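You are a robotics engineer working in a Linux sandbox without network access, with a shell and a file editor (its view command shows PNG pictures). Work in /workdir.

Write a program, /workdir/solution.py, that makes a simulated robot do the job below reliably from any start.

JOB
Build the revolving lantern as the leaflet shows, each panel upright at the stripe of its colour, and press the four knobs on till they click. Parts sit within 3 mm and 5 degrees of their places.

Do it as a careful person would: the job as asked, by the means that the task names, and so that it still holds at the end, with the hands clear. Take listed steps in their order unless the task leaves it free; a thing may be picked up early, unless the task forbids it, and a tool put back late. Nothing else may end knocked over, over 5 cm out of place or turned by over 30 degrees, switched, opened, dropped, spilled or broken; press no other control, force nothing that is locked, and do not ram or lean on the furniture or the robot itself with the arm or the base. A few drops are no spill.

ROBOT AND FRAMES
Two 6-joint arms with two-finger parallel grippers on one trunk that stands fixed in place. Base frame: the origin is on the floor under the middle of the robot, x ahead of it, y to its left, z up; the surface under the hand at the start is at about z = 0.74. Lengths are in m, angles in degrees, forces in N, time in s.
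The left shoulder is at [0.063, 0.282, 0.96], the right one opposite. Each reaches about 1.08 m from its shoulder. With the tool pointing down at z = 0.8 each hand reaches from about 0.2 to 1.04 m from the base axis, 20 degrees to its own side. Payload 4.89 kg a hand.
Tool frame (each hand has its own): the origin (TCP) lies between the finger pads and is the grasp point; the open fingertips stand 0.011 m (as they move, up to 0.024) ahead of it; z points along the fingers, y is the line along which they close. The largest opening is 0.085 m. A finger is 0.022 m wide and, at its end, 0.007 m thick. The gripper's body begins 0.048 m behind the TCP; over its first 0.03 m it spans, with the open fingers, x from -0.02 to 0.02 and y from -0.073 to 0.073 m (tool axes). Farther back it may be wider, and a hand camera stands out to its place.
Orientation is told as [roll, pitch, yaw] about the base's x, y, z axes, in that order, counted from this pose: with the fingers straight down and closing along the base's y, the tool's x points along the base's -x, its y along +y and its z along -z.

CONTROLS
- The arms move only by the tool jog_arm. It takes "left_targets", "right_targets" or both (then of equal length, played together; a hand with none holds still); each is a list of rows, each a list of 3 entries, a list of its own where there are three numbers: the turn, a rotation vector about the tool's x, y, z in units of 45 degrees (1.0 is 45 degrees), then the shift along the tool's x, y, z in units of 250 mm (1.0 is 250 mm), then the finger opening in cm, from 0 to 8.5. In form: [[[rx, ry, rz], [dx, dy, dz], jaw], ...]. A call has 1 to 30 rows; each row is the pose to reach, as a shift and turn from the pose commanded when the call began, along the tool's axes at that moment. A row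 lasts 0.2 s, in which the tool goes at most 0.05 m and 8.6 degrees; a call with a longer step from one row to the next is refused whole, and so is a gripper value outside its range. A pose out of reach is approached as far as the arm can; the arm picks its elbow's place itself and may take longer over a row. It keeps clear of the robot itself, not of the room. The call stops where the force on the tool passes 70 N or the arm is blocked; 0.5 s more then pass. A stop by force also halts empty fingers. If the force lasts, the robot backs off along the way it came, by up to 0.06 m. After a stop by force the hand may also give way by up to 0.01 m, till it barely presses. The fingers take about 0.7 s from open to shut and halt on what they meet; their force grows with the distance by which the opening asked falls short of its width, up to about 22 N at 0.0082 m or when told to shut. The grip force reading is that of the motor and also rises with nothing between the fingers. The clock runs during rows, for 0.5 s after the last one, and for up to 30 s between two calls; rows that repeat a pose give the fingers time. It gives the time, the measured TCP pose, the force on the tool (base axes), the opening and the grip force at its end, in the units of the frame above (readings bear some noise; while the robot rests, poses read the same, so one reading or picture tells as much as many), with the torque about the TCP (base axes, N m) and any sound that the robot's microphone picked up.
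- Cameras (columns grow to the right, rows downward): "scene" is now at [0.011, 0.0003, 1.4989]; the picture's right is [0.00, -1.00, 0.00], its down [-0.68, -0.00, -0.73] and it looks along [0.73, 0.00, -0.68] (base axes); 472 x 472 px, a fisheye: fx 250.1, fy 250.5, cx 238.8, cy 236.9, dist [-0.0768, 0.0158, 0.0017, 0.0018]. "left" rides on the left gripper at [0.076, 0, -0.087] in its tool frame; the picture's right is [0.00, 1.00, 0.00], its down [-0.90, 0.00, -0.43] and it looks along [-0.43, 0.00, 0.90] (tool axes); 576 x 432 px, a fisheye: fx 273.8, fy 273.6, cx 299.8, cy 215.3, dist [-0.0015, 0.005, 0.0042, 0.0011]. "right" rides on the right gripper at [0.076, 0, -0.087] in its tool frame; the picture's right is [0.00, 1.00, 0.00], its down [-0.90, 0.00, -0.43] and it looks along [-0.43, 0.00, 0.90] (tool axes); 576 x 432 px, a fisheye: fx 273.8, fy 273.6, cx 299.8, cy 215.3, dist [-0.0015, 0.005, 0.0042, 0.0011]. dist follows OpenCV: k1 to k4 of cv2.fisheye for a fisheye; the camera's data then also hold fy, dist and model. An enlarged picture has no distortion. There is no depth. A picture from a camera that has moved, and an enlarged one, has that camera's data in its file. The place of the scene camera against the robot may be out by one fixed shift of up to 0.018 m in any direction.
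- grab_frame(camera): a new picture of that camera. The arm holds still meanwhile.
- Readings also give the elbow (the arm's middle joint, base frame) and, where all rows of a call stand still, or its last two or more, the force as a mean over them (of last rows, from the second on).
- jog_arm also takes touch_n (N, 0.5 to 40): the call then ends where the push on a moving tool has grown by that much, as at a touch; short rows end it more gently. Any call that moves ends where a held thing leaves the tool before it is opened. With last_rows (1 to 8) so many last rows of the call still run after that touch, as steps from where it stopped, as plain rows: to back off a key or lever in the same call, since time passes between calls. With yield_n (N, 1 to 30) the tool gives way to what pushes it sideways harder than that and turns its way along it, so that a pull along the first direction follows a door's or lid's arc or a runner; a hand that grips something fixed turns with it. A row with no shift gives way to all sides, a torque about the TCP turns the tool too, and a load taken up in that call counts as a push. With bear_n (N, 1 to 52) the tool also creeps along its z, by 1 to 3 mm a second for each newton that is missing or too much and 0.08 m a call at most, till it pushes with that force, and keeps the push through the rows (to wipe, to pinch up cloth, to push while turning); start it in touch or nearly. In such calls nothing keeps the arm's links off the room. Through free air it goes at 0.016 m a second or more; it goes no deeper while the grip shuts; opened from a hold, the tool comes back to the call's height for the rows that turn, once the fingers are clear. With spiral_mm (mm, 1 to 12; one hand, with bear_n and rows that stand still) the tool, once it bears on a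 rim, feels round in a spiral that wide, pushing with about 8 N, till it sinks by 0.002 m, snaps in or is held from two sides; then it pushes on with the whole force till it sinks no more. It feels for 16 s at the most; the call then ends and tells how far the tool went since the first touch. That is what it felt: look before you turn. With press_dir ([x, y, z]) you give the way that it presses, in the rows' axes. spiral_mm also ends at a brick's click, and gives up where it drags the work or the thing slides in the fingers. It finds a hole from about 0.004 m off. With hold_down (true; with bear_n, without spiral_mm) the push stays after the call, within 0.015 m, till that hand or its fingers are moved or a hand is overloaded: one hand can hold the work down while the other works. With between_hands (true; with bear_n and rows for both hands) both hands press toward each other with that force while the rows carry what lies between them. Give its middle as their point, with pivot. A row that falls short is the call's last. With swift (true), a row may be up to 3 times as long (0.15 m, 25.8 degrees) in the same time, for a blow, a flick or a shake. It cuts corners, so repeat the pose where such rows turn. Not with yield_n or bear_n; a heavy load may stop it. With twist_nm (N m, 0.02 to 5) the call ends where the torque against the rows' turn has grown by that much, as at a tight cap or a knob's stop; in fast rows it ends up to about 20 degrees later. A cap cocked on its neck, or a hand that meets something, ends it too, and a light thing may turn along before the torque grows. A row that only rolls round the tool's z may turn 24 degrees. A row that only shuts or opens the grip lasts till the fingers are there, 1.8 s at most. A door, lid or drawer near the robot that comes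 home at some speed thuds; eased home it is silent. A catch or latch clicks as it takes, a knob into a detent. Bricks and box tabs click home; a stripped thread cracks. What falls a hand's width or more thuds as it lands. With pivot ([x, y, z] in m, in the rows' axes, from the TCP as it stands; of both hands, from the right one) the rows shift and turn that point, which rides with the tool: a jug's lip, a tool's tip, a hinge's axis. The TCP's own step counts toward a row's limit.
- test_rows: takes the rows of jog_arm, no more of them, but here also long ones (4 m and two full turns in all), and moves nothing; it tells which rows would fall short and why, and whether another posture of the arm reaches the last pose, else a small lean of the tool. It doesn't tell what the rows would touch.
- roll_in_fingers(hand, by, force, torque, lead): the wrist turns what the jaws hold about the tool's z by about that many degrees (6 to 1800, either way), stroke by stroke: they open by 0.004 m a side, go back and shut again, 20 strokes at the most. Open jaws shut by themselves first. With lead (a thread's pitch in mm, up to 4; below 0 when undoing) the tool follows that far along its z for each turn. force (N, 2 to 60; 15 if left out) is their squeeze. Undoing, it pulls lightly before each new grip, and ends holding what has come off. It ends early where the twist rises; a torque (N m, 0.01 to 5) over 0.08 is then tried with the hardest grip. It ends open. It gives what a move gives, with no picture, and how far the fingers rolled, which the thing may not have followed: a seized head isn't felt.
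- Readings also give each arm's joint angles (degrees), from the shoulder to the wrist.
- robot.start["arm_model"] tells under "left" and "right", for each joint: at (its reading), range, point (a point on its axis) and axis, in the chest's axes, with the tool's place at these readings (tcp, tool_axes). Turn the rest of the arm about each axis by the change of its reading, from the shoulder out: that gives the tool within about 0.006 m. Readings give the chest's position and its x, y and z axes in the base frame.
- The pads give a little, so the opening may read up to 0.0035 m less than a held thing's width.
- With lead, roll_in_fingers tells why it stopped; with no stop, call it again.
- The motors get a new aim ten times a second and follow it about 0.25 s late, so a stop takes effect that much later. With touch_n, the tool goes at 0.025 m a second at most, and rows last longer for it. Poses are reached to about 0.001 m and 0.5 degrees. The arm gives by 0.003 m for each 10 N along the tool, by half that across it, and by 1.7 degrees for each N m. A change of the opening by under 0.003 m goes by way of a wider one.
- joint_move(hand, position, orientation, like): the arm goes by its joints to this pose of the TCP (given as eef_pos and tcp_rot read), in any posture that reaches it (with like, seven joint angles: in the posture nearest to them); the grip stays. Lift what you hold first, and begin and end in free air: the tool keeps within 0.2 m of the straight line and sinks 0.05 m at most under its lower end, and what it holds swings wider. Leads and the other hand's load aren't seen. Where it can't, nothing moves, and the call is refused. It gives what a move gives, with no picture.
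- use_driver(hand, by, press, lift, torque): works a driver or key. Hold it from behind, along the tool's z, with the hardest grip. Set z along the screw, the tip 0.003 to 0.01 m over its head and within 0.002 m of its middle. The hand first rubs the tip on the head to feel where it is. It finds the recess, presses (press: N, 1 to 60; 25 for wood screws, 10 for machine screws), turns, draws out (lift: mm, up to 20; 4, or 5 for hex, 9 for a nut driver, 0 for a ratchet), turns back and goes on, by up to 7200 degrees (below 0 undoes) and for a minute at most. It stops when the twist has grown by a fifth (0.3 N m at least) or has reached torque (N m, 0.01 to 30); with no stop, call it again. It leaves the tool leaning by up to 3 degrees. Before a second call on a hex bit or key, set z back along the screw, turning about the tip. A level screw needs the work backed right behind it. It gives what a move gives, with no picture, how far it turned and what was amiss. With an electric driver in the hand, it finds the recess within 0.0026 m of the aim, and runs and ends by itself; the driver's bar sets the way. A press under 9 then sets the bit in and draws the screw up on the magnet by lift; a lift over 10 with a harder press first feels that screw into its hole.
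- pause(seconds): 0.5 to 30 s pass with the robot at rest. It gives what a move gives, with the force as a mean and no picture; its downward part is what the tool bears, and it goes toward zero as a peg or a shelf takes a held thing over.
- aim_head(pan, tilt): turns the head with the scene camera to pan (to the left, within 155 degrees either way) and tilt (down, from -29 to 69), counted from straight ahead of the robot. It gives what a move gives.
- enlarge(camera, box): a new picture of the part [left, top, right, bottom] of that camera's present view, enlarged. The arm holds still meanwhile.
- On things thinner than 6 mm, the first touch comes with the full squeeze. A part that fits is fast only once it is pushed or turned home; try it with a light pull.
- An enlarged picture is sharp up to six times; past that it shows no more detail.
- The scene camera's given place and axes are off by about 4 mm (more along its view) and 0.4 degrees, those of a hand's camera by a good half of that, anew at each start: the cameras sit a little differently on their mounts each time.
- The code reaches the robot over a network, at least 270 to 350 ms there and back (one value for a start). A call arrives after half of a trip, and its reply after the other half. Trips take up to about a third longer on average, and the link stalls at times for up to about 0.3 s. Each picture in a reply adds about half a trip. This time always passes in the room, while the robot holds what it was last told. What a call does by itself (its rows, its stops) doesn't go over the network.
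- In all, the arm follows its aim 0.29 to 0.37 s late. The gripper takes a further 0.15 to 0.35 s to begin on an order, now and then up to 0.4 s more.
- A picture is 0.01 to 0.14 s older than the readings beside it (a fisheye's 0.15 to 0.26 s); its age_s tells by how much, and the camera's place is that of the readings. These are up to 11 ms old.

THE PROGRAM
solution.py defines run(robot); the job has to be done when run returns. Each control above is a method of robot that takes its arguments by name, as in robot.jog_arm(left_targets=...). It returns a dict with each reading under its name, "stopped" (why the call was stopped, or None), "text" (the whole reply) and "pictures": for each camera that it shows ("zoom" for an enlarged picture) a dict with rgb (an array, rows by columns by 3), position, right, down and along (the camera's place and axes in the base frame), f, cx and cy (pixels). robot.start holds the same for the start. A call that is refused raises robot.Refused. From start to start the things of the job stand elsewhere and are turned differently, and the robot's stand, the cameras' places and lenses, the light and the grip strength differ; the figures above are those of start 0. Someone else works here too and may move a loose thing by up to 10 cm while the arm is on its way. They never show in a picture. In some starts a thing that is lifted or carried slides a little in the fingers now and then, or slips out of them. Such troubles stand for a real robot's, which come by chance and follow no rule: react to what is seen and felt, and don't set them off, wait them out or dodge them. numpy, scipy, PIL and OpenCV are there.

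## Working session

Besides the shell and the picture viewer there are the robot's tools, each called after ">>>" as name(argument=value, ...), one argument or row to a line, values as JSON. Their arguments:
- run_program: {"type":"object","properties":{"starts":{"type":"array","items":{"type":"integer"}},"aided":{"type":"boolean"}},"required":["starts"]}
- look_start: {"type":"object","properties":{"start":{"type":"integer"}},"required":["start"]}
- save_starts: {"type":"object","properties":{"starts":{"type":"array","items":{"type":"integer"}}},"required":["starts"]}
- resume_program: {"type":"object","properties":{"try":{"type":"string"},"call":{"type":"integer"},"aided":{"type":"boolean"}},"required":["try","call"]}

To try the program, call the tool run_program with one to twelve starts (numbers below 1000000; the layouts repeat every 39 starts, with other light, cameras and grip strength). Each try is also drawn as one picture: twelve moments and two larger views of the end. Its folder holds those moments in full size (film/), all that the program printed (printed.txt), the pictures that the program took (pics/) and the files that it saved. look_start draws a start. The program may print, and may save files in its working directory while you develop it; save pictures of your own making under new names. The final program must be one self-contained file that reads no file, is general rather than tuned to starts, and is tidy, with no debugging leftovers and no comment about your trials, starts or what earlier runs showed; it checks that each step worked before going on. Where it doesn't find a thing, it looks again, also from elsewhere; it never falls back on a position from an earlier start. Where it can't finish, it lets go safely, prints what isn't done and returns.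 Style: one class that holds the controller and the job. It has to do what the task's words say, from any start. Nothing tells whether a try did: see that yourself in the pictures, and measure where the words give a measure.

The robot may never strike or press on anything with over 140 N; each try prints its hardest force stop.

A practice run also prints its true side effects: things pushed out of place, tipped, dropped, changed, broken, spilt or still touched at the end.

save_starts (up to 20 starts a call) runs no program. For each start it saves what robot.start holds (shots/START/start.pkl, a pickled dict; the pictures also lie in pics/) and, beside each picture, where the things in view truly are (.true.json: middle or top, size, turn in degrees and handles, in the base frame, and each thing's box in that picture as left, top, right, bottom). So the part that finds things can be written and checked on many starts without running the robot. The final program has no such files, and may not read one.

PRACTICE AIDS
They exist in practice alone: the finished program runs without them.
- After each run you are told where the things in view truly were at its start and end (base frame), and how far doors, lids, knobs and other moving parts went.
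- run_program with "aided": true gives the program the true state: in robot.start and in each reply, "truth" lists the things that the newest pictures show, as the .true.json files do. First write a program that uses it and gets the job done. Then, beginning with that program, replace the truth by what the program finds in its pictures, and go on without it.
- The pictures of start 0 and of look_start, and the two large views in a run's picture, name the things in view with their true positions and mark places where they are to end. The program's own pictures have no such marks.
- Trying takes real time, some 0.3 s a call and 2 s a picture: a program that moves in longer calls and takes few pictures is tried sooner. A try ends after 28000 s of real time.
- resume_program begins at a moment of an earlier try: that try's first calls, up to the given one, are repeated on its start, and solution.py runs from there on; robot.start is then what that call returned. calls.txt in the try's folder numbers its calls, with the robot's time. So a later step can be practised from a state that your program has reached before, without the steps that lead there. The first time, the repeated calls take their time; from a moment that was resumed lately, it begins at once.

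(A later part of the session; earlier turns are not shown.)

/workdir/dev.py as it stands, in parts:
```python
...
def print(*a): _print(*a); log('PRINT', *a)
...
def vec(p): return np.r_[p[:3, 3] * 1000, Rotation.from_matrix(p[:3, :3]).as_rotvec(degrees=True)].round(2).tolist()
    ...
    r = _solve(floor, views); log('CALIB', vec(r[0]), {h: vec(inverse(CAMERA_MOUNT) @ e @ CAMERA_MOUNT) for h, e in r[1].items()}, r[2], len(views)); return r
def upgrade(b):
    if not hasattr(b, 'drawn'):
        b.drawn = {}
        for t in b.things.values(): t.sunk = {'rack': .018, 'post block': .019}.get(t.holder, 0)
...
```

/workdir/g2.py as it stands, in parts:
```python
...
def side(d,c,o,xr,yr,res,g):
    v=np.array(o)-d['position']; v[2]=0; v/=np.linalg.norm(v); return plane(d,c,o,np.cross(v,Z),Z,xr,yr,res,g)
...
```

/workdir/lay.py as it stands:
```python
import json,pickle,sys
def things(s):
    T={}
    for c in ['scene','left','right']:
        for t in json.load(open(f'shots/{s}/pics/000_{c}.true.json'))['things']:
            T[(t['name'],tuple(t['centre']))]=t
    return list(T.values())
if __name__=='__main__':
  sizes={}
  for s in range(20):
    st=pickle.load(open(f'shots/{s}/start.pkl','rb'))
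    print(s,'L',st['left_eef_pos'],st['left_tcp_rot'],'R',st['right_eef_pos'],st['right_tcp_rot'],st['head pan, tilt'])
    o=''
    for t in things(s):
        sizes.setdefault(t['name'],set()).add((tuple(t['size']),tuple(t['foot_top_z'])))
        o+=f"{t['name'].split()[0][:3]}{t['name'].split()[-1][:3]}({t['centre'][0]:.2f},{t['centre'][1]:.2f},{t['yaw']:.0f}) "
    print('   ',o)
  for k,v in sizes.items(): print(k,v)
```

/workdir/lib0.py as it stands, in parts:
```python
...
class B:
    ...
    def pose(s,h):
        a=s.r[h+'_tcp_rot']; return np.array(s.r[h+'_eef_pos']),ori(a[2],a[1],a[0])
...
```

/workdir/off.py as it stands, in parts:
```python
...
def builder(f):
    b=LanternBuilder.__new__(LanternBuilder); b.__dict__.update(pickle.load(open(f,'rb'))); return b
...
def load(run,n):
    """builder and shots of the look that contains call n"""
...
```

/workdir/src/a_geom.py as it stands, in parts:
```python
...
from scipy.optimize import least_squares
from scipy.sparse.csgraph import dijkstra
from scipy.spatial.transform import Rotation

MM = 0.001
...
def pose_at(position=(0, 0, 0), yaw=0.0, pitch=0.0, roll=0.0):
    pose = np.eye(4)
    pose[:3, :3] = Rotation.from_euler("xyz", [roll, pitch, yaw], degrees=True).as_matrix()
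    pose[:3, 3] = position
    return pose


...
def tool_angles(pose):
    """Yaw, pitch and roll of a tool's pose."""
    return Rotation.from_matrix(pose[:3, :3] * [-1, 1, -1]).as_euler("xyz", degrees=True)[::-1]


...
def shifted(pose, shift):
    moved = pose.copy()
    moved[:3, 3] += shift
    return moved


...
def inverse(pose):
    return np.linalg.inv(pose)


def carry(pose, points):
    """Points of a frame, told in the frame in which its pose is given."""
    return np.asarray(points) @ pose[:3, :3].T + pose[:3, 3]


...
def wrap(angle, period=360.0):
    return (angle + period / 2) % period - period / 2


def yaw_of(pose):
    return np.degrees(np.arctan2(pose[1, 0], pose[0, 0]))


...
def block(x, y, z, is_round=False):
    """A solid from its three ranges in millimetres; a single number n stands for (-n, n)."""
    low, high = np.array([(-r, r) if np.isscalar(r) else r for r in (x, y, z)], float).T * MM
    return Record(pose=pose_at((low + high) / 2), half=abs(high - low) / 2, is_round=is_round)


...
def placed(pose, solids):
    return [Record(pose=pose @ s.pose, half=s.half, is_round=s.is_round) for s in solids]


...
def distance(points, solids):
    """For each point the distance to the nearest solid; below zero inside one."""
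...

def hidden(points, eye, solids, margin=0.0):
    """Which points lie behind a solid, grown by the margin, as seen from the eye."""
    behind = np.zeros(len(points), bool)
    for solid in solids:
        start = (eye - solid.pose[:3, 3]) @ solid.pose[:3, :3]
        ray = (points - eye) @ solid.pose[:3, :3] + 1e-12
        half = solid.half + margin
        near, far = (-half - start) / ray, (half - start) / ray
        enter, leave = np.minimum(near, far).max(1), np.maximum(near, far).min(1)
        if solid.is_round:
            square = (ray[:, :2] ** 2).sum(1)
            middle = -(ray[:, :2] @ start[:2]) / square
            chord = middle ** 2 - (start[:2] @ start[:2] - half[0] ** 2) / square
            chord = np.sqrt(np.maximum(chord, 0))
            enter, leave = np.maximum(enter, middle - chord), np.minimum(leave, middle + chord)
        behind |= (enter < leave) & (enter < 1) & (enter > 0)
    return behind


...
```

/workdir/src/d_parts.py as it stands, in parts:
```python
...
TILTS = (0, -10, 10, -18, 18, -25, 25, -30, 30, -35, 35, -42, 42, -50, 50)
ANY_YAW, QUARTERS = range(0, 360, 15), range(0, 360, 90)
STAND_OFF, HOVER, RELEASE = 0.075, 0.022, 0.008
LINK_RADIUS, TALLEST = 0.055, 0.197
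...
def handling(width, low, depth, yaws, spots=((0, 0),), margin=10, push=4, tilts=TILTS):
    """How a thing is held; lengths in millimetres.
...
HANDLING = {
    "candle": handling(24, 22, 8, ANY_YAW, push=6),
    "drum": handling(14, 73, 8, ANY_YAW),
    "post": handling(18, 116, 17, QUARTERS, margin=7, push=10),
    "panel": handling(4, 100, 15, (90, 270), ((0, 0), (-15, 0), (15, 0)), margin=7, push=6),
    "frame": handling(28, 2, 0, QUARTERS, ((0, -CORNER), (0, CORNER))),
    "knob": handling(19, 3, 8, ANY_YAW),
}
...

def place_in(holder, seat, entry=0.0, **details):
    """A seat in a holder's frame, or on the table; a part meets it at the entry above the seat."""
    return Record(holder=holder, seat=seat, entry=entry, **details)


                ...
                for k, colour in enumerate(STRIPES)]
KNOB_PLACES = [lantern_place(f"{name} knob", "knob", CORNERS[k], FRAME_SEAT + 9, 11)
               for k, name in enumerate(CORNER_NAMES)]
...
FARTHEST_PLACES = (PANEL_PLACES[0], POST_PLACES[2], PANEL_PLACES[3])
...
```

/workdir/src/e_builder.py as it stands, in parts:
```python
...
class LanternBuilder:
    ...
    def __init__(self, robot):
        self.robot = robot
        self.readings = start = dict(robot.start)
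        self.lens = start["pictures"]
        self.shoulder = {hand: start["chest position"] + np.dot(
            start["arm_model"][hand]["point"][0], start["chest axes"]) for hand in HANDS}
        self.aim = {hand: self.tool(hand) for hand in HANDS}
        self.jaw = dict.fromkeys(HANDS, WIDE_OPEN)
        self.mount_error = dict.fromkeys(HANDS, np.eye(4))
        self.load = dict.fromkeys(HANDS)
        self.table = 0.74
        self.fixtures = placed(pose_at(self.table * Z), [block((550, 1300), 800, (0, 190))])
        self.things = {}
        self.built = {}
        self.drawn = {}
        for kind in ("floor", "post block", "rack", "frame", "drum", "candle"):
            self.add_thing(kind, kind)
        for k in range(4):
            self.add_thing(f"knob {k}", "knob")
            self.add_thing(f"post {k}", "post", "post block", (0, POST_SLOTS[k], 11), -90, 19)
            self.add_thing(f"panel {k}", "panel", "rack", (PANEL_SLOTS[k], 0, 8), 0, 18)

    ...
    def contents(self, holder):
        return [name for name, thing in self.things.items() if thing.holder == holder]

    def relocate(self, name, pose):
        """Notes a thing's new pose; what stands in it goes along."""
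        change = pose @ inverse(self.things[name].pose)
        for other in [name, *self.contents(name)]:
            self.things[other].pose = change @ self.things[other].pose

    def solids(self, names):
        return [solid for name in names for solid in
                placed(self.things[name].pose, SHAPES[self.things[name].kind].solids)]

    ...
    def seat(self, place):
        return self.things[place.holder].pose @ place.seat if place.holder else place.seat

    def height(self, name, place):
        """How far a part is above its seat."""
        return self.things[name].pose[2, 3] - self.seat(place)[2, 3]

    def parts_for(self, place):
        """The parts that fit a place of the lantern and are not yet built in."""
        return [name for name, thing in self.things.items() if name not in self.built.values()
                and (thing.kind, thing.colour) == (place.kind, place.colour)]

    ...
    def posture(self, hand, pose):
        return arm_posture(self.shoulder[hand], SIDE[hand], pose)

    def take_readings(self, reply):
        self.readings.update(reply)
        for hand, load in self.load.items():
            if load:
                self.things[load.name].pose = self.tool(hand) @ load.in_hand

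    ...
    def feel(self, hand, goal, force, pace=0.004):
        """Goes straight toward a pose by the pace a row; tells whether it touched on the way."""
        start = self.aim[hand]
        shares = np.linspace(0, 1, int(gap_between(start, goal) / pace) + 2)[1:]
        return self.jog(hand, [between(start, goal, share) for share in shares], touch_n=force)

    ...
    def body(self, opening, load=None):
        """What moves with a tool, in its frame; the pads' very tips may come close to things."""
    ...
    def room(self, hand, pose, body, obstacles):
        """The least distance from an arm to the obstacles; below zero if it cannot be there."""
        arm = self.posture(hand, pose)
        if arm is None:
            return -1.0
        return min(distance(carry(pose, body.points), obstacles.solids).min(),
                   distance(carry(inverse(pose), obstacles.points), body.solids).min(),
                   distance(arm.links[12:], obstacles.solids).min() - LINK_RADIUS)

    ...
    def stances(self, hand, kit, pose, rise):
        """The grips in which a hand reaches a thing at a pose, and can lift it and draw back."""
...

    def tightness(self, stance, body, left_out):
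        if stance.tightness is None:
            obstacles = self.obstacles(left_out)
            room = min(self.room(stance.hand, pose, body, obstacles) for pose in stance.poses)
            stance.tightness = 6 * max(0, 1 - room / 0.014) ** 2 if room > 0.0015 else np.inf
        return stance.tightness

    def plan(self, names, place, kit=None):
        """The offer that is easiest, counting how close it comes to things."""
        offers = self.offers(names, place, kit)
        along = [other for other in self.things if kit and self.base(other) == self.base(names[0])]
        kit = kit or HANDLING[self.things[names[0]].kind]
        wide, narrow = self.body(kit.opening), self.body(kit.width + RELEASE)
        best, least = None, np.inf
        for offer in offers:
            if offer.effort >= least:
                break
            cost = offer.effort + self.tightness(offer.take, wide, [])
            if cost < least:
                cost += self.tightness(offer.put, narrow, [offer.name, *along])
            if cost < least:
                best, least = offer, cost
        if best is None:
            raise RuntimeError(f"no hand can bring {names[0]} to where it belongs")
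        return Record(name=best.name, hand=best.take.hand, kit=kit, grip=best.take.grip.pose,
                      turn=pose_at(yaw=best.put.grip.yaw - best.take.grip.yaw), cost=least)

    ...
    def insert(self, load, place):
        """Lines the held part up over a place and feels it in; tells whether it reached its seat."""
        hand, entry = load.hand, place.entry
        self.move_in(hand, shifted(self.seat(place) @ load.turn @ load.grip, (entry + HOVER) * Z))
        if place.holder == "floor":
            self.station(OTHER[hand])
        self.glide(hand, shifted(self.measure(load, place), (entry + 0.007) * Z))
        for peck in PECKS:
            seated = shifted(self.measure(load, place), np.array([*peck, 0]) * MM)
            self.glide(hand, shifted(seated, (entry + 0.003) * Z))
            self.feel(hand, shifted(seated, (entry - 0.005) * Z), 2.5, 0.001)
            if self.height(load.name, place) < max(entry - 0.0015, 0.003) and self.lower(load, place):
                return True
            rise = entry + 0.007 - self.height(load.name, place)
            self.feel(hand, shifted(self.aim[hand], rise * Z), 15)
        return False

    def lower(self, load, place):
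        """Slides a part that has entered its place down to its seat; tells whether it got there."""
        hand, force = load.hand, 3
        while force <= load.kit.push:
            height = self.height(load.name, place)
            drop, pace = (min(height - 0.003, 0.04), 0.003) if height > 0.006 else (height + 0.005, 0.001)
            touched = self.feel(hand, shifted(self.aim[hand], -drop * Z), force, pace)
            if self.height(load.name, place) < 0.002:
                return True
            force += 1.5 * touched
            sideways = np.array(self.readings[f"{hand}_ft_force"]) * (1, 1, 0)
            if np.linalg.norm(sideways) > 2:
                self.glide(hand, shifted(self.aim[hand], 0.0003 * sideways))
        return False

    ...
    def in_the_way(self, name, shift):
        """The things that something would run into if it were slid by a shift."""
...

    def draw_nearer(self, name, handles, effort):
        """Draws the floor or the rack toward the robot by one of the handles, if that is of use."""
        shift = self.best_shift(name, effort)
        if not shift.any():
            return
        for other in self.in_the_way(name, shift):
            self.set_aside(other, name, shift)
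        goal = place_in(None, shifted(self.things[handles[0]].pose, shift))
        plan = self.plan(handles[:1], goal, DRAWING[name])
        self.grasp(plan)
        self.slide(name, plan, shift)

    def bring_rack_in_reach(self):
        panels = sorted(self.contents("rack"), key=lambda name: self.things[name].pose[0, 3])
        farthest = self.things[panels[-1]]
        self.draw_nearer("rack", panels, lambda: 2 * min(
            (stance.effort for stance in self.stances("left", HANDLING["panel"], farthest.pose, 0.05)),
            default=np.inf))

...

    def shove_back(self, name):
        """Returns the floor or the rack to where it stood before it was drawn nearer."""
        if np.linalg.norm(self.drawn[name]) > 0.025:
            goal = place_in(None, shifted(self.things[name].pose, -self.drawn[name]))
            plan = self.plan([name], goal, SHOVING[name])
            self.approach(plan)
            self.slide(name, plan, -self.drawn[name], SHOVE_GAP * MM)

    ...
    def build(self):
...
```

```bash
cd /workdir && python - <<'E'
import re
def sub(f,a,b,n=1):
    s=open(f).read(); assert s.count(a)>=1,(f,a); s=s.replace(a,b) if n==0 else s.replace(a,b,n); open(f,'w').write(s)
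A,D,E='src/a_geom.py','src/d_parts.py','src/e_builder.py'
sub(A,'from scipy.sparse.csgraph import dijkstra\n','from scipy.sparse.csgraph import dijkstra\nfrom scipy.spatial.distance import cdist\n')
sub(A,'''def hidden(points''','''def clearance(points, solids, enough=0.06):
    """The least distance between points and solids, counted up to what is enough."""
    sizes = np.linalg.norm([solid.half for solid in solids], axis=1)
    bounds = cdist([solid.pose[:3, 3] for solid in solids], points) - sizes[:, None]
    for k in np.argsort(bounds.min(1)):
        near = bounds[k] < enough
        if not near.any():
            break
        enough = min(enough, distance(points[near], solids[k:k + 1]).min())
    return enough


def hidden(points''')
sub(E,'''        return min(distance(carry(pose, body.points), obstacles.solids).min(),
                   distance(carry(inverse(pose), obstacles.points), body.solids).min(),
                   distance(arm.links[12:], obstacles.solids).min() - LINK_RADIUS)''','''        room = clearance(carry(pose, body.points), obstacles.solids)
        room = clearance(obstacles.points, placed(pose, body.solids), room)
        return clearance(arm.links[12:], obstacles.solids, room + LINK_RADIUS) - LINK_RADIUS''')
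sub(E,'''    def tightness(self, stance, body, left_out):
        if stance.tightness is None:
            obstacles = self.obstacles(left_out)
''','''    def tightness(self, stance, body, obstacles):
        if stance.tightness is None:
''')
sub(E,'''        best, least = None, np.inf
        for offer in offers:''','''        at_start, at_end = self.obstacles(), self.obstacles(along + names[:len(names) == 1])
        best, least = None, np.inf
        for offer in offers:''')
sub(E,'self.tightness(offer.take, wide, [])','self.tightness(offer.take, wide, at_start)')
sub(E,'self.tightness(offer.put, narrow, [offer.name, *along])','self.tightness(offer.put, narrow, at_end)')
sub(E,'self.obstacles(along + names[:len(names) == 1])','self.obstacles(along + names)')
sub(D,'ANY_YAW, QUARTERS = range(0, 360, 15)','ANY_YAW, QUARTERS = range(0, 360, 20)')
sub(D,'''def place_in(holder, seat, entry=0.0, **details):''','''def place_in(holder, seat, entry=0.0, kind=None, **details):''')
sub(D,'entry=entry, **details)','entry=entry, kind=kind, **details)')
sub(D,'FRAME_SEAT + 9, 11)','FRAME_SEAT + 10.5, 9)')
sub(D,'"knob": handling(19, 3, 8, ANY_YAW),','"knob": handling(19, 3, 8, ANY_YAW, push=8),')
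sub(E,'''        self.readings.update(reply)
''','''        self.readings.update(reply)
        self.clicked |= "snap" in str(reply.get("heard"))
''')
sub(E,'''        self.table = 0.74
''','''        self.clicked = False
        self.table = 0.74
''')
sub(E,'''        hand, entry = load.hand, place.entry
''','''        hand, entry, self.clicked = load.hand, place.entry, False
''')
sub(E,'''            drop, pace = (min(height - 0.003, 0.04), 0.003) if height > 0.006 else (height + 0.005, 0.001)
            touched = self.feel(hand, shifted(self.aim[hand], -drop * Z), force, pace)
            if self.height(load.name, place) < 0.002:
                return True
            force += 1.5 * touched
''','''            is_near = height < 0.006
            drop, pace = (height + 0.005, 0.001) if is_near else (min(height - 0.003, 0.04), 0.003)
            touched = self.feel(hand, shifted(self.aim[hand], -drop * Z), force, pace)
            if self.clicked if place.kind == "knob" else self.height(load.name, place) < 0.002:
                return True
            force += 1.5 * (touched or is_near)
''')
sub('dev.py',"def upgrade(b):\n","def upgrade(b):\n    b.clicked = False\n")
E
cat > fake.py <<'E'
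from off import *
from lay import things as truth
class Fake(LanternBuilder):
    verbose=True
    def jog(s,hand,poses,**o):
        p=poses[-1]; s.aim[hand]=p; s.n+=(len(poses)+29)//30; s.rows+=len(poses)
        if s.posture(hand,p) is None: print('   UNREACHABLE',hand,vec(p))
        s.take_readings({f'{hand}_eef_pos':p[:3,3],f'{hand}_tcp_rot':tool_angles(p)[::-1],f'{hand}_finger_gap':s.jaw[hand] or s.w,f'{hand}_ft_force':[0,0,0],'heard':'snap'}); return False
    def look(s,hands,points=None): s.pics+=len(hands); return []
    def fit(s,name,shots,spread=None,pivot=None): return Record(pose=s.things[name].pose,match=1)
    def lower(s,load,place):
        s.jog(load.hand,[shifted(s.aim[load.hand],-s.height(load.name,place)*Z)]); return True
    def prepare(s): s.fixtures = placed(s.things["floor"].pose, [block((240, 400), 280, (0, 340))])
    def survey(s): return []
    def best_shift(s, name, effort):
        t=time.process_time(); r=super().best_shift(name,effort); print(' SHIFT',name,r,[o for o in s.in_the_way(name,r)],f'{time.process_time()-t:.1f}s'); return r
    def plan(s,names,seat=None,kit=None):
        t=time.process_time(); p=super().plan(names,seat,kit); s.w=p.kit.width
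        if s.verbose or p.cost>5 or kit: print(' plan',getattr(seat,'title',''),(p.name,p.hand,tool_angles(s.things[p.name].pose@p.grip).round().tolist(),round(yaw_of(p.turn)),round(p.cost,2)),f'{time.process_time()-t:.1f}s')
        return p
def make(k):
    st=pickle.load(open(f'shots/{k}/start.pkl','rb'))
    b=Fake(Record(start=st,Refused=ValueError)); b.n=b.pics=b.rows=0
    f=glob.glob(f'runs/018_start{k}/end_*.pkl')
    T=truth(k); kn=0
    for t in T:
        nm={'lantern floor':'floor','post block':'post block','panel rack':'rack','top frame':'frame','picture drum':'drum'}.get(t['name'])
        if 'candle' in t['name']: nm='candle'
        if 'rack' in t['name']: nm='rack'
        if 'floor' in t['name']: nm='floor'
        if 'knob' in t['name'] and kn<4: nm=f'knob {kn}'; kn+=1
        if nm: b.relocate(nm,pose_at((*t['centre'][:2],.74),t['yaw']))
    if f:
        o=builder(f[0])
        if all(t.pose[0,3]>.3 for t in o.things.values()):
            for n,t in o.things.items(): b.things[n].pose=shifted(t.pose,(.74-o.table)*Z); b.things[n].colour=t.colour
    if b.things['panel 0'].colour is None:
        for n,c in zip(sorted(b.contents('rack'),key=lambda n:b.things[n].pose[0,3]),('yellow','blue','red','green')): b.things[n].colour=c
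    return b
if __name__=='__main__':
  for k in map(int,sys.argv[2:]):
    b=make(k); b.verbose=sys.argv[1]=='v'; print('== start',k,{n:(*t.pose[:2,3].round(3).tolist(),round(yaw_of(t.pose))) for n,t in b.things.items() if not t.holder})
    if any(t.pose[0,3]<.3 for t in b.things.values()): continue
    t=time.process_time()
    try: b.build()
    except Exception as e:
        import traceback; print(traceback.format_exc()[-500:])
    print(' calls',b.n,'rows',b.rows,'pics',b.pics,f'{time.process_time()-t:.0f}s',flush=True)
E
python lay.py | tail -22 | cut -c1-250; timeout 500 python fake.py v 0 1
```

```text
    stucan(0.78,-0.48,-18) picdru(0.75,0.48,-48) gropos(0.70,-0.21,-107) gropos(0.68,-0.27,-107) gropos(0.67,-0.32,-107) gropos(0.65,-0.36,-107) redpan(0.88,0.15,-75) yelpan(0.80,0.13,-75) grepan(0.92,0.16,-75) blupan(0.84,0.14,-75) topfra(0.93,-0.30
15 L [0.5359, 0.1642, 1.0357] [0.0, 0.0, 0.0] R [0.6378, -0.2218, 1.0051] [0.0, 0.0, 0.0] [-3.0, 41.1]
    stucan(0.65,-0.42,-152) picdru(1.06,0.33,30) gropos(0.76,-0.23,-87) gropos(0.76,-0.28,-87) gropos(0.76,-0.33,-87) gropos(0.77,-0.38,-87) redpan(0.93,0.12,-94) yelpan(0.85,0.12,-94) grepan(0.97,0.12,-94) blupan(0.89,0.12,-94) topfra(0.94,-0.27,171
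16 L [0.6587, 0.2898, 1.0116] [0.0, 0.0, 0.0] R [0.5916, -0.1338, 0.9925] [0.0, 0.0, 0.0] [-0.4, 41.3]
    stucan(0.72,-0.11,-13) picdru(1.01,0.26,-142) gropos(0.84,-0.21,-98) gropos(0.84,-0.26,-98) gropos(0.83,-0.31,-98) gropos(0.82,-0.36,-98) redpan(0.83,0.19,-77) yelpan(0.75,0.17,-77) grepan(0.87,0.20,-77) blupan(0.79,0.18,-77) topfra(1.01,-0.23,-8
17 L [0.6555, 0.2699, 1.0722] [0.0, 0.0, 0.0] R [0.6423, -0.2142, 1.0132] [0.0, 0.0, 0.0] [-0.9, 52.3]
    stucan(0.97,-0.38,-170) picdru(0.76,0.53,-92) gropos(0.67,-0.17,-98) gropos(0.67,-0.23,-98) gropos(0.66,-0.28,-98) gropos(0.65,-0.33,-98) redpan(0.87,0.25,-79) yelpan(0.79,0.24,-79) grepan(0.91,0.26,-79) blupan(0.83,0.24,-79) topfra(0.91,-0.19,17
18 L [0.6422, 0.2524, 1.1014] [0.0, 0.0, 0.0] R [0.5616, -0.2834, 1.0204] [0.0, 0.0, 0.0] [0.2, 39.9]
    stucan(0.87,-0.48,153) picdru(0.98,0.42,37) gropos(0.69,-0.17,-79) gropos(0.70,-0.22,-79) gropos(0.71,-0.27,-79) gropos(0.72,-0.32,-79) redpan(0.91,0.24,-84) yelpan(0.83,0.23,-84) grepan(0.95,0.24,-84) blupan(0.87,0.23,-84) topfra(0.92,-0.29,-30)
19 L [0.5664, 0.2997, 1.0487] [0.0, 0.0, 0.0] R [0.5991, -0.2978, 1.0025] [0.0, 0.0, 0.0] [-4.8, 43.7]
    stucan(0.73,-0.44,-145) picdru(1.04,0.36,-92) gropos(0.67,-0.18,-88) gropos(0.67,-0.23,-88) gropos(0.67,-0.28,-88) gropos(0.67,-0.34,-88) redpan(0.92,0.17,-98) yelpan(0.84,0.18,-98) grepan(0.96,0.16,-98) blupan(0.88,0.18,-98) topfra(0.91,-0.34,64
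stub candle {((0.024, 0.024, 0.038), (0.74, 0.778))}
picture drum {((0.084, 0.084, 0.089), (0.74, 0.829))}
grooved post {((0.018, 0.018, 0.171), (0.751, 0.922))}
red blossom panel {((0.122, 0.004, 0.13), (0.748, 0.878))}
yellow butterfly panel {((0.122, 0.004, 0.13), (0.748, 0.878))}
green lotus panel {((0.122, 0.004, 0.13), (0.748, 0.878))}
blue moon panel {((0.122, 0.004, 0.13), (0.748, 0.878))}
top frame {((0.158, 0.158, 0.009), (0.74, 0.749))}
corner knob {((0.019, 0.019, 0.024), (0.74, 0.764))}
post block {((0.21, 0.06, 0.03), (0.74, 0.77))}
panel block {((0.15, 0.17, 0.026), (0.74, 0.766))}
== start 0 {'floor': (0.0, 0.0, 0), 'post block': (0.778, -0.333, -105), 'rack': (0.0, 0.0, 0), 'frame': (0.969, -0.231, -84), 'drum': (1.027, 0.469, 104), 'candle': (0.705, -0.151, 117), 'knob 0': (0.632, 0.235, 111), 'knob 1': (0.683, 0.429, -81), 'knob 2': (0.914, 0.31, 56), 'knob 3': (0.712, 0.293, 76)}
== start 1 {'floor': (0.824, -0.02, 0), 'post block': (0.746, -0.24, -21), 'rack': (0.734, 0.195, 15), 'frame': (0.938, -0.325, 38), 'drum': (1.006, 0.167, 0), 'candle': (0.794, -0.473, 0), 'knob 0': (0.747, 0.409, 0), 'knob 1': (0.821, 0.358, 0), 'knob 2': (0.812, 0.515, 0), 'knob 3': (0.878, 0.288, 0)}
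 SHIFT rack [0. 0. 0.] [] 0.2s
 SHIFT floor [-0.07   -0.0001 -0.    ] [] 50.2s
 plan  ('floor', 'right', [20.0, -30.0, 0.0], 0, np.float64(2.71)) 2.9s
 plan candle ('candle', 'right', [-20.0, 10.0, 0.0], -40, np.float64(2.43)) 3.7s
 plan drum ('drum', 'left', [0.0, -25.0, 0.0], -40, np.float64(2.63)) 1.6s
 plan green-blue post ('post 3', 'right', [69.0, -10.0, -0.0], 0, np.float64(1.72)) 1.4s
 plan yellow-green post ('post 2', 'right', [69.0, 0.0, -0.0], 0, np.float64(1.68)) 0.9s
 plan blue-red post ('post 1', 'right', [69.0, 0.0, -0.0], 0, np.float64(1.6)) 0.9s
 plan red-yellow post ('post 0', 'right', [-21.0, -0.0, -0.0], 0, np.float64(1.57)) 0.5s
 plan blue panel ('panel 1', 'left', [-76.0, -10.0, 3.0], 0, np.float64(4.03)) 2.1s
 plan green panel ('panel 3', 'left', [-76.0, -10.0, 3.0], 0, np.float64(5.26)) 0.9s
 plan yellow panel ('panel 0', 'left', [-76.0, -10.0, 3.0], -180, np.float64(2.83)) 1.2s
 plan red panel ('panel 2', 'left', [-74.0, 10.0, 3.0], -180, np.float64(2.83)) 1.5s
 plan frame ('frame', 'right', [38.0, 0.0, 0.0], 0, np.float64(0.97)) 0.8s
 plan yellow-green knob ('knob 3', 'left', [0.0, -10.0, 0.0], -40, np.float64(2.31)) 6.8s
 plan green-blue knob ('knob 2', 'left', [20.0, -10.0, 0.0], -40, np.float64(1.9)) 4.9s
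 plan red-yellow knob ('knob 1', 'left', [0.0, 0.0, 0.0], -20, np.float64(1.71)) 4.1s
 plan blue-red knob ('knob 0', 'left', [20.0, 0.0, 0.0], -40, np.float64(1.68)) 3.6s
 plan  ('floor', 'right', [0.0, -18.0, 0.0], 0, np.float64(0.69)) 0.1s
 calls 317 rows 2112 pics 109 99s
```

```bash
cd /workdir && python - <<'E'
import json
for c in ['scene','left']:
    d=json.load(open(f'shots/4/pics/000_{c}.true.json')); print(d.keys()); print([t['name'] for t in d['things']]); 
    for k in d:
        if k!='things': print(k,str(d[k])[:1500])
import pickle; print(pickle.load(open('floors.pkl','rb')))
E
```

```text
dict_keys(['time_s', 'things'])
['stub candle', 'picture drum', 'grooved post', 'grooved post', 'grooved post', 'grooved post', 'red blossom panel', 'yellow butterfly panel', 'green lotus panel', 'blue moon panel', 'top frame', 'corner knob', 'corner knob', 'corner knob', 'corner knob', 'post block']
time_s 0.0
dict_keys(['time_s', 'things'])
['stub candle', 'picture drum', 'grooved post', 'grooved post', 'grooved post', 'grooved post', 'red blossom panel', 'yellow butterfly panel', 'green lotus panel', 'blue moon panel', 'top frame', 'corner knob', 'corner knob', 'corner knob', 'corner knob', 'post block']
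time_s 0.0
{0: array([ 0.83117647, -0.03058824,  0.77      ]), 1: array([ 0.831     , -0.00942857,  0.77      ]), 2: array([ 0.87282353, -0.10423529,  0.77      ]), 3: array([0.880375, 0.083375, 0.77    ]), 4: array([0.814     , 0.04538462, 0.77      ]), 5: array([ 0.8315 , -0.01925,  0.77   ]), 6: array([0.82423529, 0.04317647, 0.77      ]), 7: array([ 0.85963636, -0.12636364,  0.77      ]), 8: array([0.837, 0.08 , 0.77 ]), 9: array([ 8.36727273e-01, -1.81818182e-04,  7.70000000e-01]), 10: array([ 0.82327273, -0.01981818,  0.77      ]), 11: array([0.868375, 0.036625, 0.77    ]), 12: array([0.83482353, 0.07576471, 0.77      ]), 13: array([0.87325, 0.0515 , 0.77   ]), 14: array([ 0.839, -0.082,  0.77 ]), 15: array([ 0.8345 , -0.07125,  0.77   ]), 16: array([ 0.88955556, -0.025     ,  0.77      ]), 17: array([0.817, 0.032, 0.77 ]), 18: array([0.837     , 0.03742857, 0.77      ]), 19: array([ 0.848, -0.027,  0.77 ])}
```

```bash
cd /workdir && cat > ed.py <<'E'
def sub(f,a,b,n=1):
    s=open(f).read(); assert s.count(a)>=1,(f,a); s=s.replace(a,b) if n==0 else s.replace(a,b,n); open(f,'w').write(s)
def cut(f,a,b,new):
    """replace from a up to (not including) b"""
    s=open(f).read(); i=s.index(a); j=s.index(b,i) if b else len(s); open(f,'w').write(s[:i]+new+s[j:])
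A,B,C,D,E='src/a_geom.py','src/b_shapes.py','src/c_vision.py','src/d_parts.py','src/e_builder.py'
E
python - <<'E'
from ed import *
cut(E,'    def bring_rack_in_reach','    def shove_back','''    def ease(self, name, pose, rise):
        """The effort of the easiest grip on a part at a pose, for the hand on the part's side."""
        thing = self.things[name]
        hand = "left" if thing.pose[1, 3] > 0 else "right"
        return min((stance.effort for stance in self.stances(hand, HANDLING[thing.kind], pose, rise)),
                   default=np.inf)

    def bring_rack_in_reach(self):
        panels = sorted(self.contents("rack"), key=lambda name: self.things[name].pose[0, 3])
        self.draw_nearer("rack", panels[0], lambda: 2 * self.ease(
            panels[-1], self.things[panels[-1]].pose, 0.03))

    def bring_floor_in_reach(self):
        self.draw_nearer("floor", "floor", lambda: 2 * max(
            self.ease(self.parts_for(place)[0], self.seat(place), place.entry + HOVER)
            for place in FARTHEST_PLACES))

''')
sub(E,'def draw_nearer(self, name, handles, effort)','def draw_nearer(self, name, handle, effort)')
sub(E,'by one of the handles, if','by a handle, if')
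sub(E,'self.things[handles[0]].pose','self.things[handle].pose')
sub(E,'self.plan(handles[:1], goal','self.plan([handle], goal')
sub('fake.py',"    if f:\n","""    fl=pickle.load(open('floors.pkl','rb'))[k]; b.relocate('floor',pose_at((.825 if fl[0]<.852 else .875,fl[1],.74)))
    P=[t for t in T if t['name'].endswith('panel')]; b.relocate('rack',pose_at((*np.mean([t['centre'][:2] for t in P],0),.74),wrap(P[0]['yaw']+90,180)))
    P=[t for t in T if t['name'].endswith('post')]; b.relocate('post block',pose_at((*np.mean([t['centre'][:2] for t in P],0),.74),P[0]['yaw']+90))
    if f:
""")
E
(timeout 570 python fake.py q 0 2 3 4 5 6 7 8 9 > f1.txt &  timeout 570 python fake.py q 10 11 12 13 14 15 16 17 18 19 > f2.txt; wait); cat f1.txt f2.txt | sed 's/np.float64//'
```

```text
== start 0 {'floor': (0.825, -0.031, 0), 'post block': (0.778, -0.333, -15), 'rack': (0.787, 0.167, 0), 'frame': (0.969, -0.231, -84), 'drum': (1.027, 0.469, 104), 'candle': (0.705, -0.151, 117), 'knob 0': (0.632, 0.235, 111), 'knob 1': (0.683, 0.429, -81), 'knob 2': (0.914, 0.31, 56), 'knob 3': (0.712, 0.293, 76)}
 SHIFT rack [0. 0. 0.] [] 0.2s
 SHIFT floor [-0.08 -0.   -0.  ] [] 11.2s
 plan  ('floor', 'right', [20.0, -30.0, 0.0], 0, (2.71)) 3.8s
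 plan  ('floor', 'right', [0.0, -18.0, 0.0], 0, (0.69)) 0.1s
 calls 316 rows 2114 pics 109 62s
== start 2 {'floor': (0.875, -0.12, 0), 'post block': (0.717, -0.319, -4), 'rack': (0.928, 0.097, -11), 'frame': (0.756, -0.593, 3), 'drum': (0.911, 0.377, 0), 'candle': (0.814, -0.276, 0), 'knob 0': (0.742, 0.201, 0), 'knob 1': (0.811, 0.297, 0), 'knob 2': (0.829, 0.394, 0), 'knob 3': (0.867, 0.224, 0)}
 SHIFT rack [-0.0884  0.0169 -0.    ] [] 3.4s
Setback: no hand can bring panel 0 to where it belongs.
 SHIFT rack [-0.0884  0.0169 -0.    ] [] 4.0s
Setback: no hand can bring panel 0 to where it belongs.
 SHIFT rack [-0.0884  0.0169 -0.    ] [] 4.1s
Setback: no hand can bring panel 0 to where it belongs.
 SHIFT rack [-0.0884  0.0169 -0.    ] [] 3.5s
Setback: no hand can bring panel 0 to where it belongs.
 SHIFT rack [-0.0884  0.0169 -0.    ] [] 3.6s
Setback: no hand can bring panel 0 to where it belongs.
Traceback (most recent call last):
  File "/workdir/fake.py", line 48, in <module>
    try: b.build()
         ~~~~~~~^^
  File "<string>", line 1480, in build
  File "<string>", line 1476, in attempt
RuntimeError: a step failed again and again

 calls 0 rows 0 pics 0 21s
== start 3 {'floor': (0.875, 0.079, 0), 'post block': (0.776, -0.149, 20), 'rack': (0.873, 0.309, 6), 'frame': (1.064, -0.231, -40), 'drum': (0.986, 0.512, 0), 'candle': (0.984, -0.455, 0), 'knob 0': (0.73, 0.348, 0), 'knob 1': (0.795, 0.586, 0), 'knob 2': (0.756, 0.453, 0), 'knob 3': (0.855, 0.48, 0)}
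 SHIFT rack [0. 0. 0.] [] 0.2s
 SHIFT floor [-0.099 -0.014 -0.   ] [] 17.0s
 plan  ('floor', 'left', [-20.0, -30.0, -0.0], 0, (2.71)) 4.3s
 plan  ('floor', 'left', [0.0, -18.0, -0.0], 0, (0.69)) 0.0s
 calls 322 rows 2202 pics 109 65s
== start 4 {'floor': (0.825, 0.045, 0), 'post block': (0.778, -0.227, 2), 'rack': (0.871, 0.223, 0), 'frame': (0.953, -0.219, 61), 'drum': (0.691, 0.273, -135), 'candle': (0.712, -0.232, -120), 'knob 0': (0.637, 0.388, -155), 'knob 1': (0.727, 0.398, -138), 'knob 2': (0.89, 0.41, -162), 'knob 3': (0.84, 0.376, -14)}
 SHIFT rack [-0.02 -0.   -0.  ] [] 2.0s
Setback: no hand can bring panel 0 to where it belongs.
 SHIFT rack [-0.02 -0.   -0.  ] [] 2.3s
Setback: no hand can bring panel 0 to where it belongs.
 SHIFT rack [-0.02 -0.   -0.  ] [] 1.7s
Setback: no hand can bring panel 0 to where it belongs.
 SHIFT rack [-0.02 -0.   -0.  ] [] 2.4s
Setback: no hand can bring panel 0 to where it belongs.
 SHIFT rack [-0.02 -0.   -0.  ] [] 2.3s
Setback: no hand can bring panel 0 to where it belongs.
Traceback (most recent call last):
  File "/workdir/fake.py", line 48, in <module>
    try: b.build()
         ~~~~~~~^^
  File "<string>", line 1480, in build
  File "<string>", line 1476, in attempt
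RuntimeError: a step failed again and again

 calls 0 rows 0 pics 0 13s
== start 5 {'floor': (0.825, -0.019, 0), 'post block': (0.775, -0.268, 20), 'rack': (0.78, 0.193, -11), 'frame': (1.018, -0.305, -173), 'drum': (1.039, 0.358, -104), 'candle': (0.901, -0.436, 57), 'knob 0': (0.651, 0.369, 154), 'knob 1': (0.712, 0.384, -135), 'knob 2': (0.753, 0.329, 19), 'knob 3': (0.825, 0.315, 68)}
 SHIFT rack [0. 0. 0.] [] 0.1s
 SHIFT floor [-0.08 -0.   -0.  ] [] 12.5s
 plan  ('floor', 'right', [20.0, -30.0, 0.0], 0, (2.71)) 3.2s
 plan  ('floor', 'right', [0.0, -18.0, 0.0], 0, (0.69)) 0.1s
 calls 323 rows 2223 pics 109 59s
== start 6 {'floor': (0.825, 0.043, 0), 'post block': (0.757, -0.274, 6), 'rack': (0.907, 0.242, 1), 'frame': (0.934, -0.216, -54), 'drum': (0.716, 0.3, 120), 'candle': (0.645, -0.241, -138), 'knob 0': (0.671, 0.396, -120), 'knob 1': (0.718, 0.525, -152), 'knob 2': (0.807, 0.428, -45), 'knob 3': (0.921, 0.525, -102)}
 SHIFT rack [-0.05   -0.0009 -0.    ] [] 3.4s
Setback: no hand can bring panel 0 to where it belongs.
 SHIFT rack [-0.05   -0.0009 -0.    ] [] 3.3s
Setback: no hand can bring panel 0 to where it belongs.
 SHIFT rack [-0.05   -0.0009 -0.    ] [] 2.6s
Setback: no hand can bring panel 0 to where it belongs.
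 SHIFT rack [-0.05   -0.0009 -0.    ] [] 2.7s
Setback: no hand can bring panel 0 to where it belongs.
 SHIFT rack [-0.05   -0.0009 -0.    ] [] 3.5s
Setback: no hand can bring panel 0 to where it belongs.
Traceback (most recent call last):
  File "/workdir/fake.py", line 48, in <module>
    try: b.build()
         ~~~~~~~^^
  File "<string>", line 1480, in build
  File "<string>", line 1476, in attempt
RuntimeError: a step failed again and again

 calls 0 rows 0 pics 0 18s
== start 7 {'floor': (0.825, -0.12, 0), 'post block': (0.81, -0.35, 13), 'rack': (0.791, 0.082, 5), 'frame': (0.783, -0.634, -1), 'drum': (0.955, 0.283, 0), 'candle': (0.682, -0.376, 0), 'knob 0': (0.777, 0.325, 0), 'knob 1': (0.693, 0.288, 0), 'knob 2': (0.738, 0.194, 0), 'knob 3': (0.846, 0.225, 0)}
 SHIFT rack [0. 0. 0.] [] 0.2s
 SHIFT floor [-0.11    0.0001 -0.    ] [] 12.8s
 plan  ('floor', 'right', [20.0, -30.0, 0.0], 0, (2.71)) 2.7s
 plan green panel ('panel 3', 'right', [95.0, -10.0, -4.0], 0, (5.21)) 1.1s
 plan  ('floor', 'right', [-0.0, -18.0, 0.0], 0, (0.69)) 0.0s
 calls 326 rows 2292 pics 109 61s
== start 8 {'floor': (0.825, 0.079, 0), 'post block': (0.767, -0.198, 0), 'rack': (0.828, 0.266, -1), 'frame': (1.007, -0.198, 40), 'drum': (0.989, 0.327, 0), 'candle': (0.836, -0.24, 0), 'knob 0': (0.672, 0.355, 0), 'knob 1': (0.784, 0.491, 0), 'knob 2': (0.737, 0.399, 0), 'knob 3': (0.704, 0.313, 0)}
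 SHIFT rack [0. 0. 0.] [] 0.2s
 SHIFT floor [-0.06    0.0001 -0.    ] [] 13.7s
 plan  ('floor', 'left', [-20.0, -30.0, 0.0], 0, (2.71)) 3.1s
 plan  ('floor', 'left', [-0.0, -18.0, -0.0], 0, (0.69)) 0.1s
 calls 318 rows 2079 pics 109 61s
== start 9 {'floor': (0.825, -0.0, 0), 'post block': (0.732, -0.286, 17), 'rack': (0.94, 0.217, -11), 'frame': (0.922, -0.319, 58), 'drum': (0.714, 0.195, -163), 'candle': (0.763, -0.557, -166), 'knob 0': (0.658, 0.302, -122), 'knob 1': (0.671, 0.344, -21), 'knob 2': (0.762, 0.335, 97), 'knob 3': (0.844, 0.423, 97)}
 SHIFT rack [-0.0785  0.0153 -0.    ] [] 3.3s
Setback: no hand can bring panel 0 to where it belongs.
 SHIFT rack [-0.0785  0.0153 -0.    ] [] 3.2s
Setback: no hand can bring panel 0 to where it belongs.
 SHIFT rack [-0.0785  0.0153 -0.    ] [] 3.1s
Setback: no hand can bring panel 0 to where it belongs.
 SHIFT rack [-0.0785  0.0153 -0.    ] [] 3.5s
Setback: no hand can bring panel 0 to where it belongs.
 SHIFT rack [-0.0785  0.0153 -0.    ] [] 3.8s
Setback: no hand can bring panel 0 to where it belongs.
Traceback (most recent call last):
  File "/workdir/fake.py", line 48, in <module>
    try: b.build()
         ~~~~~~~^^
  File "<string>", line 1480, in build
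  File "<string>", line 1476, in attempt
RuntimeError: a step failed again and again

 calls 0 rows 0 pics 0 19s
== start 10 {'floor': (0.825, -0.02, 0), 'post block': (0.772, -0.323, -1), 'rack': (0.86, 0.179, -11), 'frame': (0.935, -0.286, 43), 'drum': (0.912, 0.369, 22), 'candle': (0.706, -0.185, 163), 'knob 0': (0.705, 0.29, 37), 'knob 1': (0.653, 0.453, 121), 'knob 2': (0.655, 0.203, -132), 'knob 3': (0.734, 0.379, 113)}
 SHIFT rack [-0.0393  0.0076 -0.    ] [] 3.5s
Setback: no hand can bring panel 0 to where it belongs.
 SHIFT rack [-0.0393  0.0076 -0.    ] [] 3.2s
Setback: no hand can bring panel 0 to where it belongs.
 SHIFT rack [-0.0393  0.0076 -0.    ] [] 2.9s
Setback: no hand can bring panel 0 to where it belongs.
 SHIFT rack [-0.0393  0.0076 -0.    ] [] 2.4s
Setback: no hand can bring panel 0 to where it belongs.
 SHIFT rack [-0.0393  0.0076 -0.    ] [] 2.7s
Setback: no hand can bring panel 0 to where it belongs.
Traceback (most recent call last):
  File "/workdir/fake.py", line 48, in <module>
    try: b.build()
         ~~~~~~~^^
  File "<string>", line 1480, in build
  File "<string>", line 1476, in attempt
RuntimeError: a step failed again and again

 calls 0 rows 0 pics 0 17s
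== start 11 {'floor': (0.875, 0.03, 0), 'post block': (0.766, -0.232, 27), 'rack': (0.875, 0.235, 5), 'frame': (1.006, -0.286, -38), 'drum': (0.974, 0.432, 0), 'candle': (0.773, -0.431, 0), 'knob 0': (0.735, 0.464, 0), 'knob 1': (0.819, 0.433, 0), 'knob 2': (0.716, 0.218, 0), 'knob 3': (0.722, 0.347, 0)}
 SHIFT rack [0. 0. 0.] [] 0.1s
 SHIFT floor [-0.11  0.   -0.  ] [] 13.4s
 plan  ('floor', 'left', [-20.0, -30.0, 0.0], 0, (2.71)) 3.6s
 plan  ('floor', 'left', [-0.0, -18.0, 0.0], 0, (0.69)) 0.1s
 calls 319 rows 2110 pics 109 62s
== start 12 {'floor': (0.825, 0.076, 0), 'post block': (0.724, -0.198, 21), 'rack': (0.763, 0.272, -4), 'frame': (0.899, -0.132, -95), 'drum': (0.952, 0.475, 133), 'candle': (0.824, -0.338, -102), 'knob 0': (0.629, 0.446, -144), 'knob 1': (0.671, 0.494, -156), 'knob 2': (0.926, 0.327, -72), 'knob 3': (0.775, 0.475, -12)}
 SHIFT rack [0. 0. 0.] [] 0.2s
 SHIFT floor [-0.06 -0.   -0.  ] [] 16.2s
 plan  ('floor', 'left', [-20.0, -30.0, 0.0], 0, (2.71)) 2.8s
 plan  ('floor', 'left', [0.0, -18.0, 0.0], 0, (0.69)) 0.1s
 calls 324 rows 2229 pics 109 65s
== start 13 {'floor': (0.874, 0.03, 0), 'post block': (0.749, -0.251, -9), 'rack': (0.777, 0.254, 13), 'frame': (0.959, -0.194, 0), 'drum': (1.038, 0.416, 0), 'candle': (0.857, -0.312, 0), 'knob 0': (0.745, 0.474, 0), 'knob 1': (0.68, 0.405, 0), 'knob 2': (0.832, 0.441, 0), 'knob 3': (0.928, 0.378, 0)}
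 SHIFT rack [0. 0. 0.] [] 0.2s
 SHIFT floor [-0.11 -0.   -0.  ] [] 11.7s
 plan  ('floor', 'left', [-20.0, -30.0, 0.0], 0, (2.71)) 3.2s
 plan  ('floor', 'left', [0.0, -18.0, 0.0], 0, (0.69)) 0.1s
 calls 319 rows 2125 pics 109 54s
== start 14 {'floor': (0.825, -0.082, 0), 'post block': (0.675, -0.29, -17), 'rack': (0.856, 0.148, 15), 'frame': (0.925, -0.299, 12), 'drum': (0.754, 0.479, -48), 'candle': (0.779, -0.483, -18), 'knob 0': (0.704, 0.119, 164), 'knob 1': (0.701, 0.312, 151), 'knob 2': (0.628, 0.171, 30), 'knob 3': (0.877, 0.319, 21)}
 SHIFT rack [0. 0. 0.] [] 0.1s
 SHIFT floor [-0.11 -0.   -0.  ] [] 10.5s
 plan  ('floor', 'left', [-20.0, -30.0, 0.0], 0, (2.76)) 3.5s
 plan  ('floor', 'right', [0.0, -18.0, 0.0], 0, (0.69)) 0.1s
 calls 322 rows 2155 pics 109 56s
== start 15 {'floor': (0.824, -0.071, 0), 'post block': (0.761, -0.306, 3), 'rack': (0.914, 0.118, -4), 'frame': (0.934, -0.272, -9), 'drum': (1.058, 0.331, 0), 'candle': (0.645, -0.422, 0), 'knob 0': (0.746, 0.412, 0), 'knob 1': (0.657, 0.193, 0), 'knob 2': (0.734, 0.3, 0), 'knob 3': (0.759, 0.073, 0)}
 SHIFT rack [-0.0499  0.0032 -0.    ] [] 2.4s
Setback: no hand can bring panel 0 to where it belongs.
 SHIFT rack [-0.0499  0.0032 -0.    ] [] 2.6s
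Setback: no hand can bring panel 0 to where it belongs.
 SHIFT rack [-0.0499  0.0032 -0.    ] [] 2.2s
Setback: no hand can bring panel 0 to where it belongs.
 SHIFT rack [-0.0499  0.0032 -0.    ] [] 2.5s
Setback: no hand can bring panel 0 to where it belongs.
 SHIFT rack [-0.0499  0.0032 -0.    ] [] 2.2s
Setback: no hand can bring panel 0 to where it belongs.
Traceback (most recent call last):
  File "/workdir/fake.py", line 48, in <module>
    try: b.build()
         ~~~~~~~^^
  File "<string>", line 1480, in build
  File "<string>", line 1476, in attempt
RuntimeError: a step failed again and again

 calls 0 rows 0 pics 0 14s
== start 16 {'floor': (0.876, -0.021, 0), 'post block': (0.833, -0.287, -8), 'rack': (0.816, 0.188, 13), 'frame': (1.009, -0.226, 3), 'drum': (1.005, 0.256, 0), 'candle': (0.718, -0.107, 0), 'knob 0': (0.753, 0.354, 0), 'knob 1': (0.925, 0.44, 0), 'knob 2': (0.98, 0.404, 0), 'knob 3': (0.836, 0.34, 0)}
 SHIFT rack [0. 0. 0.] [] 0.2s
 SHIFT floor [-0.13    0.0002 -0.    ] ['candle'] 12.6s
 plan  ('floor', 'right', [20.0, -30.0, 0.0], 0, (2.71)) 2.3s
 plan  ('floor', 'right', [-0.0, -18.0, 0.0], 0, (0.69)) 0.1s
 calls 333 rows 2193 pics 114 56s
== start 17 {'floor': (0.825, 0.032, 0), 'post block': (0.662, -0.251, -8), 'rack': (0.849, 0.249, 11), 'frame': (0.914, -0.19, 178), 'drum': (0.761, 0.531, -92), 'candle': (0.974, -0.377, -170), 'knob 0': (0.709, 0.322, -89), 'knob 1': (0.645, 0.396, -56), 'knob 2': (0.865, 0.414, -64), 'knob 3': (0.646, 0.349, -11)}
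 SHIFT rack [0. 0. 0.] [] 0.1s
 SHIFT floor [-0.06 -0.   -0.  ] [] 9.4s
 plan  ('floor', 'left', [-20.0, -30.0, 0.0], 0, (2.71)) 2.7s
 plan  ('floor', 'left', [0.0, -18.0, 0.0], 0, (0.69)) 0.1s
 calls 322 rows 2146 pics 109 52s
== start 18 {'floor': (0.825, 0.037, 0), 'post block': (0.702, -0.247, 11), 'rack': (0.891, 0.238, 6), 'frame': (0.924, -0.295, -30), 'drum': (0.98, 0.424, 37), 'candle': (0.868, -0.484, 153), 'knob 0': (0.75, 0.283, -9), 'knob 1': (0.665, 0.312, 58), 'knob 2': (0.848, 0.358, -59), 'knob 3': (0.783, 0.367, 17)}
 SHIFT rack [-0.0298 -0.0031 -0.    ] [] 1.6s
Setback: no hand can bring panel 0 to where it belongs.
 SHIFT rack [-0.0298 -0.0031 -0.    ] [] 1.6s
Setback: no hand can bring panel 0 to where it belongs.
 SHIFT rack [-0.0298 -0.0031 -0.    ] [] 1.6s
Setback: no hand can bring panel 0 to where it belongs.
 SHIFT rack [-0.0298 -0.0031 -0.    ] [] 1.7s
Setback: no hand can bring panel 0 to where it belongs.
 SHIFT rack [-0.0298 -0.0031 -0.    ] [] 1.5s
Setback: no hand can bring panel 0 to where it belongs.
Traceback (most recent call last):
  File "/workdir/fake.py", line 48, in <module>
    try: b.build()
         ~~~~~~~^^
  File "<string>", line 1480, in build
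  File "<string>", line 1476, in attempt
RuntimeError: a step failed again and again

 calls 0 rows 0 pics 0 10s
== start 19 {'floor': (0.826, -0.021, 0), 'post block': (0.67, -0.259, 2), 'rack': (0.907, 0.171, -8), 'frame': (0.91, -0.339, -26), 'drum': (1.043, 0.357, 0), 'candle': (0.73, -0.442, 0), 'knob 0': (0.756, 0.44, 0), 'knob 1': (0.756, 0.374, 0), 'knob 2': (0.907, 0.413, 0), 'knob 3': (0.775, 0.2, 0)}
 SHIFT rack [-0.0495  0.0069 -0.    ] ['knob 3'] 3.0s
Setback: no hand can bring panel 0 to where it belongs.
 SHIFT rack [-0.0495  0.0069 -0.    ] [] 2.9s
Setback: no hand can bring panel 0 to where it belongs.
 SHIFT rack [-0.0495  0.0069 -0.    ] [] 2.9s
Setback: no hand can bring panel 0 to where it belongs.
 SHIFT rack [-0.0495  0.0069 -0.    ] [] 3.6s
Setback: no hand can bring panel 0 to where it belongs.
 SHIFT rack [-0.0495  0.0069 -0.    ] [] 2.5s
Setback: no hand can bring panel 0 to where it belongs.
Traceback (most recent call last):
  File "/workdir/fake.py", line 48, in <module>
    try: b.build()
         ~~~~~~~^^
  File "<string>", line 1480, in build
  File "<string>", line 1476, in attempt
RuntimeError: a step failed again and again

 calls 18 rows 98 pics 5 21s
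```

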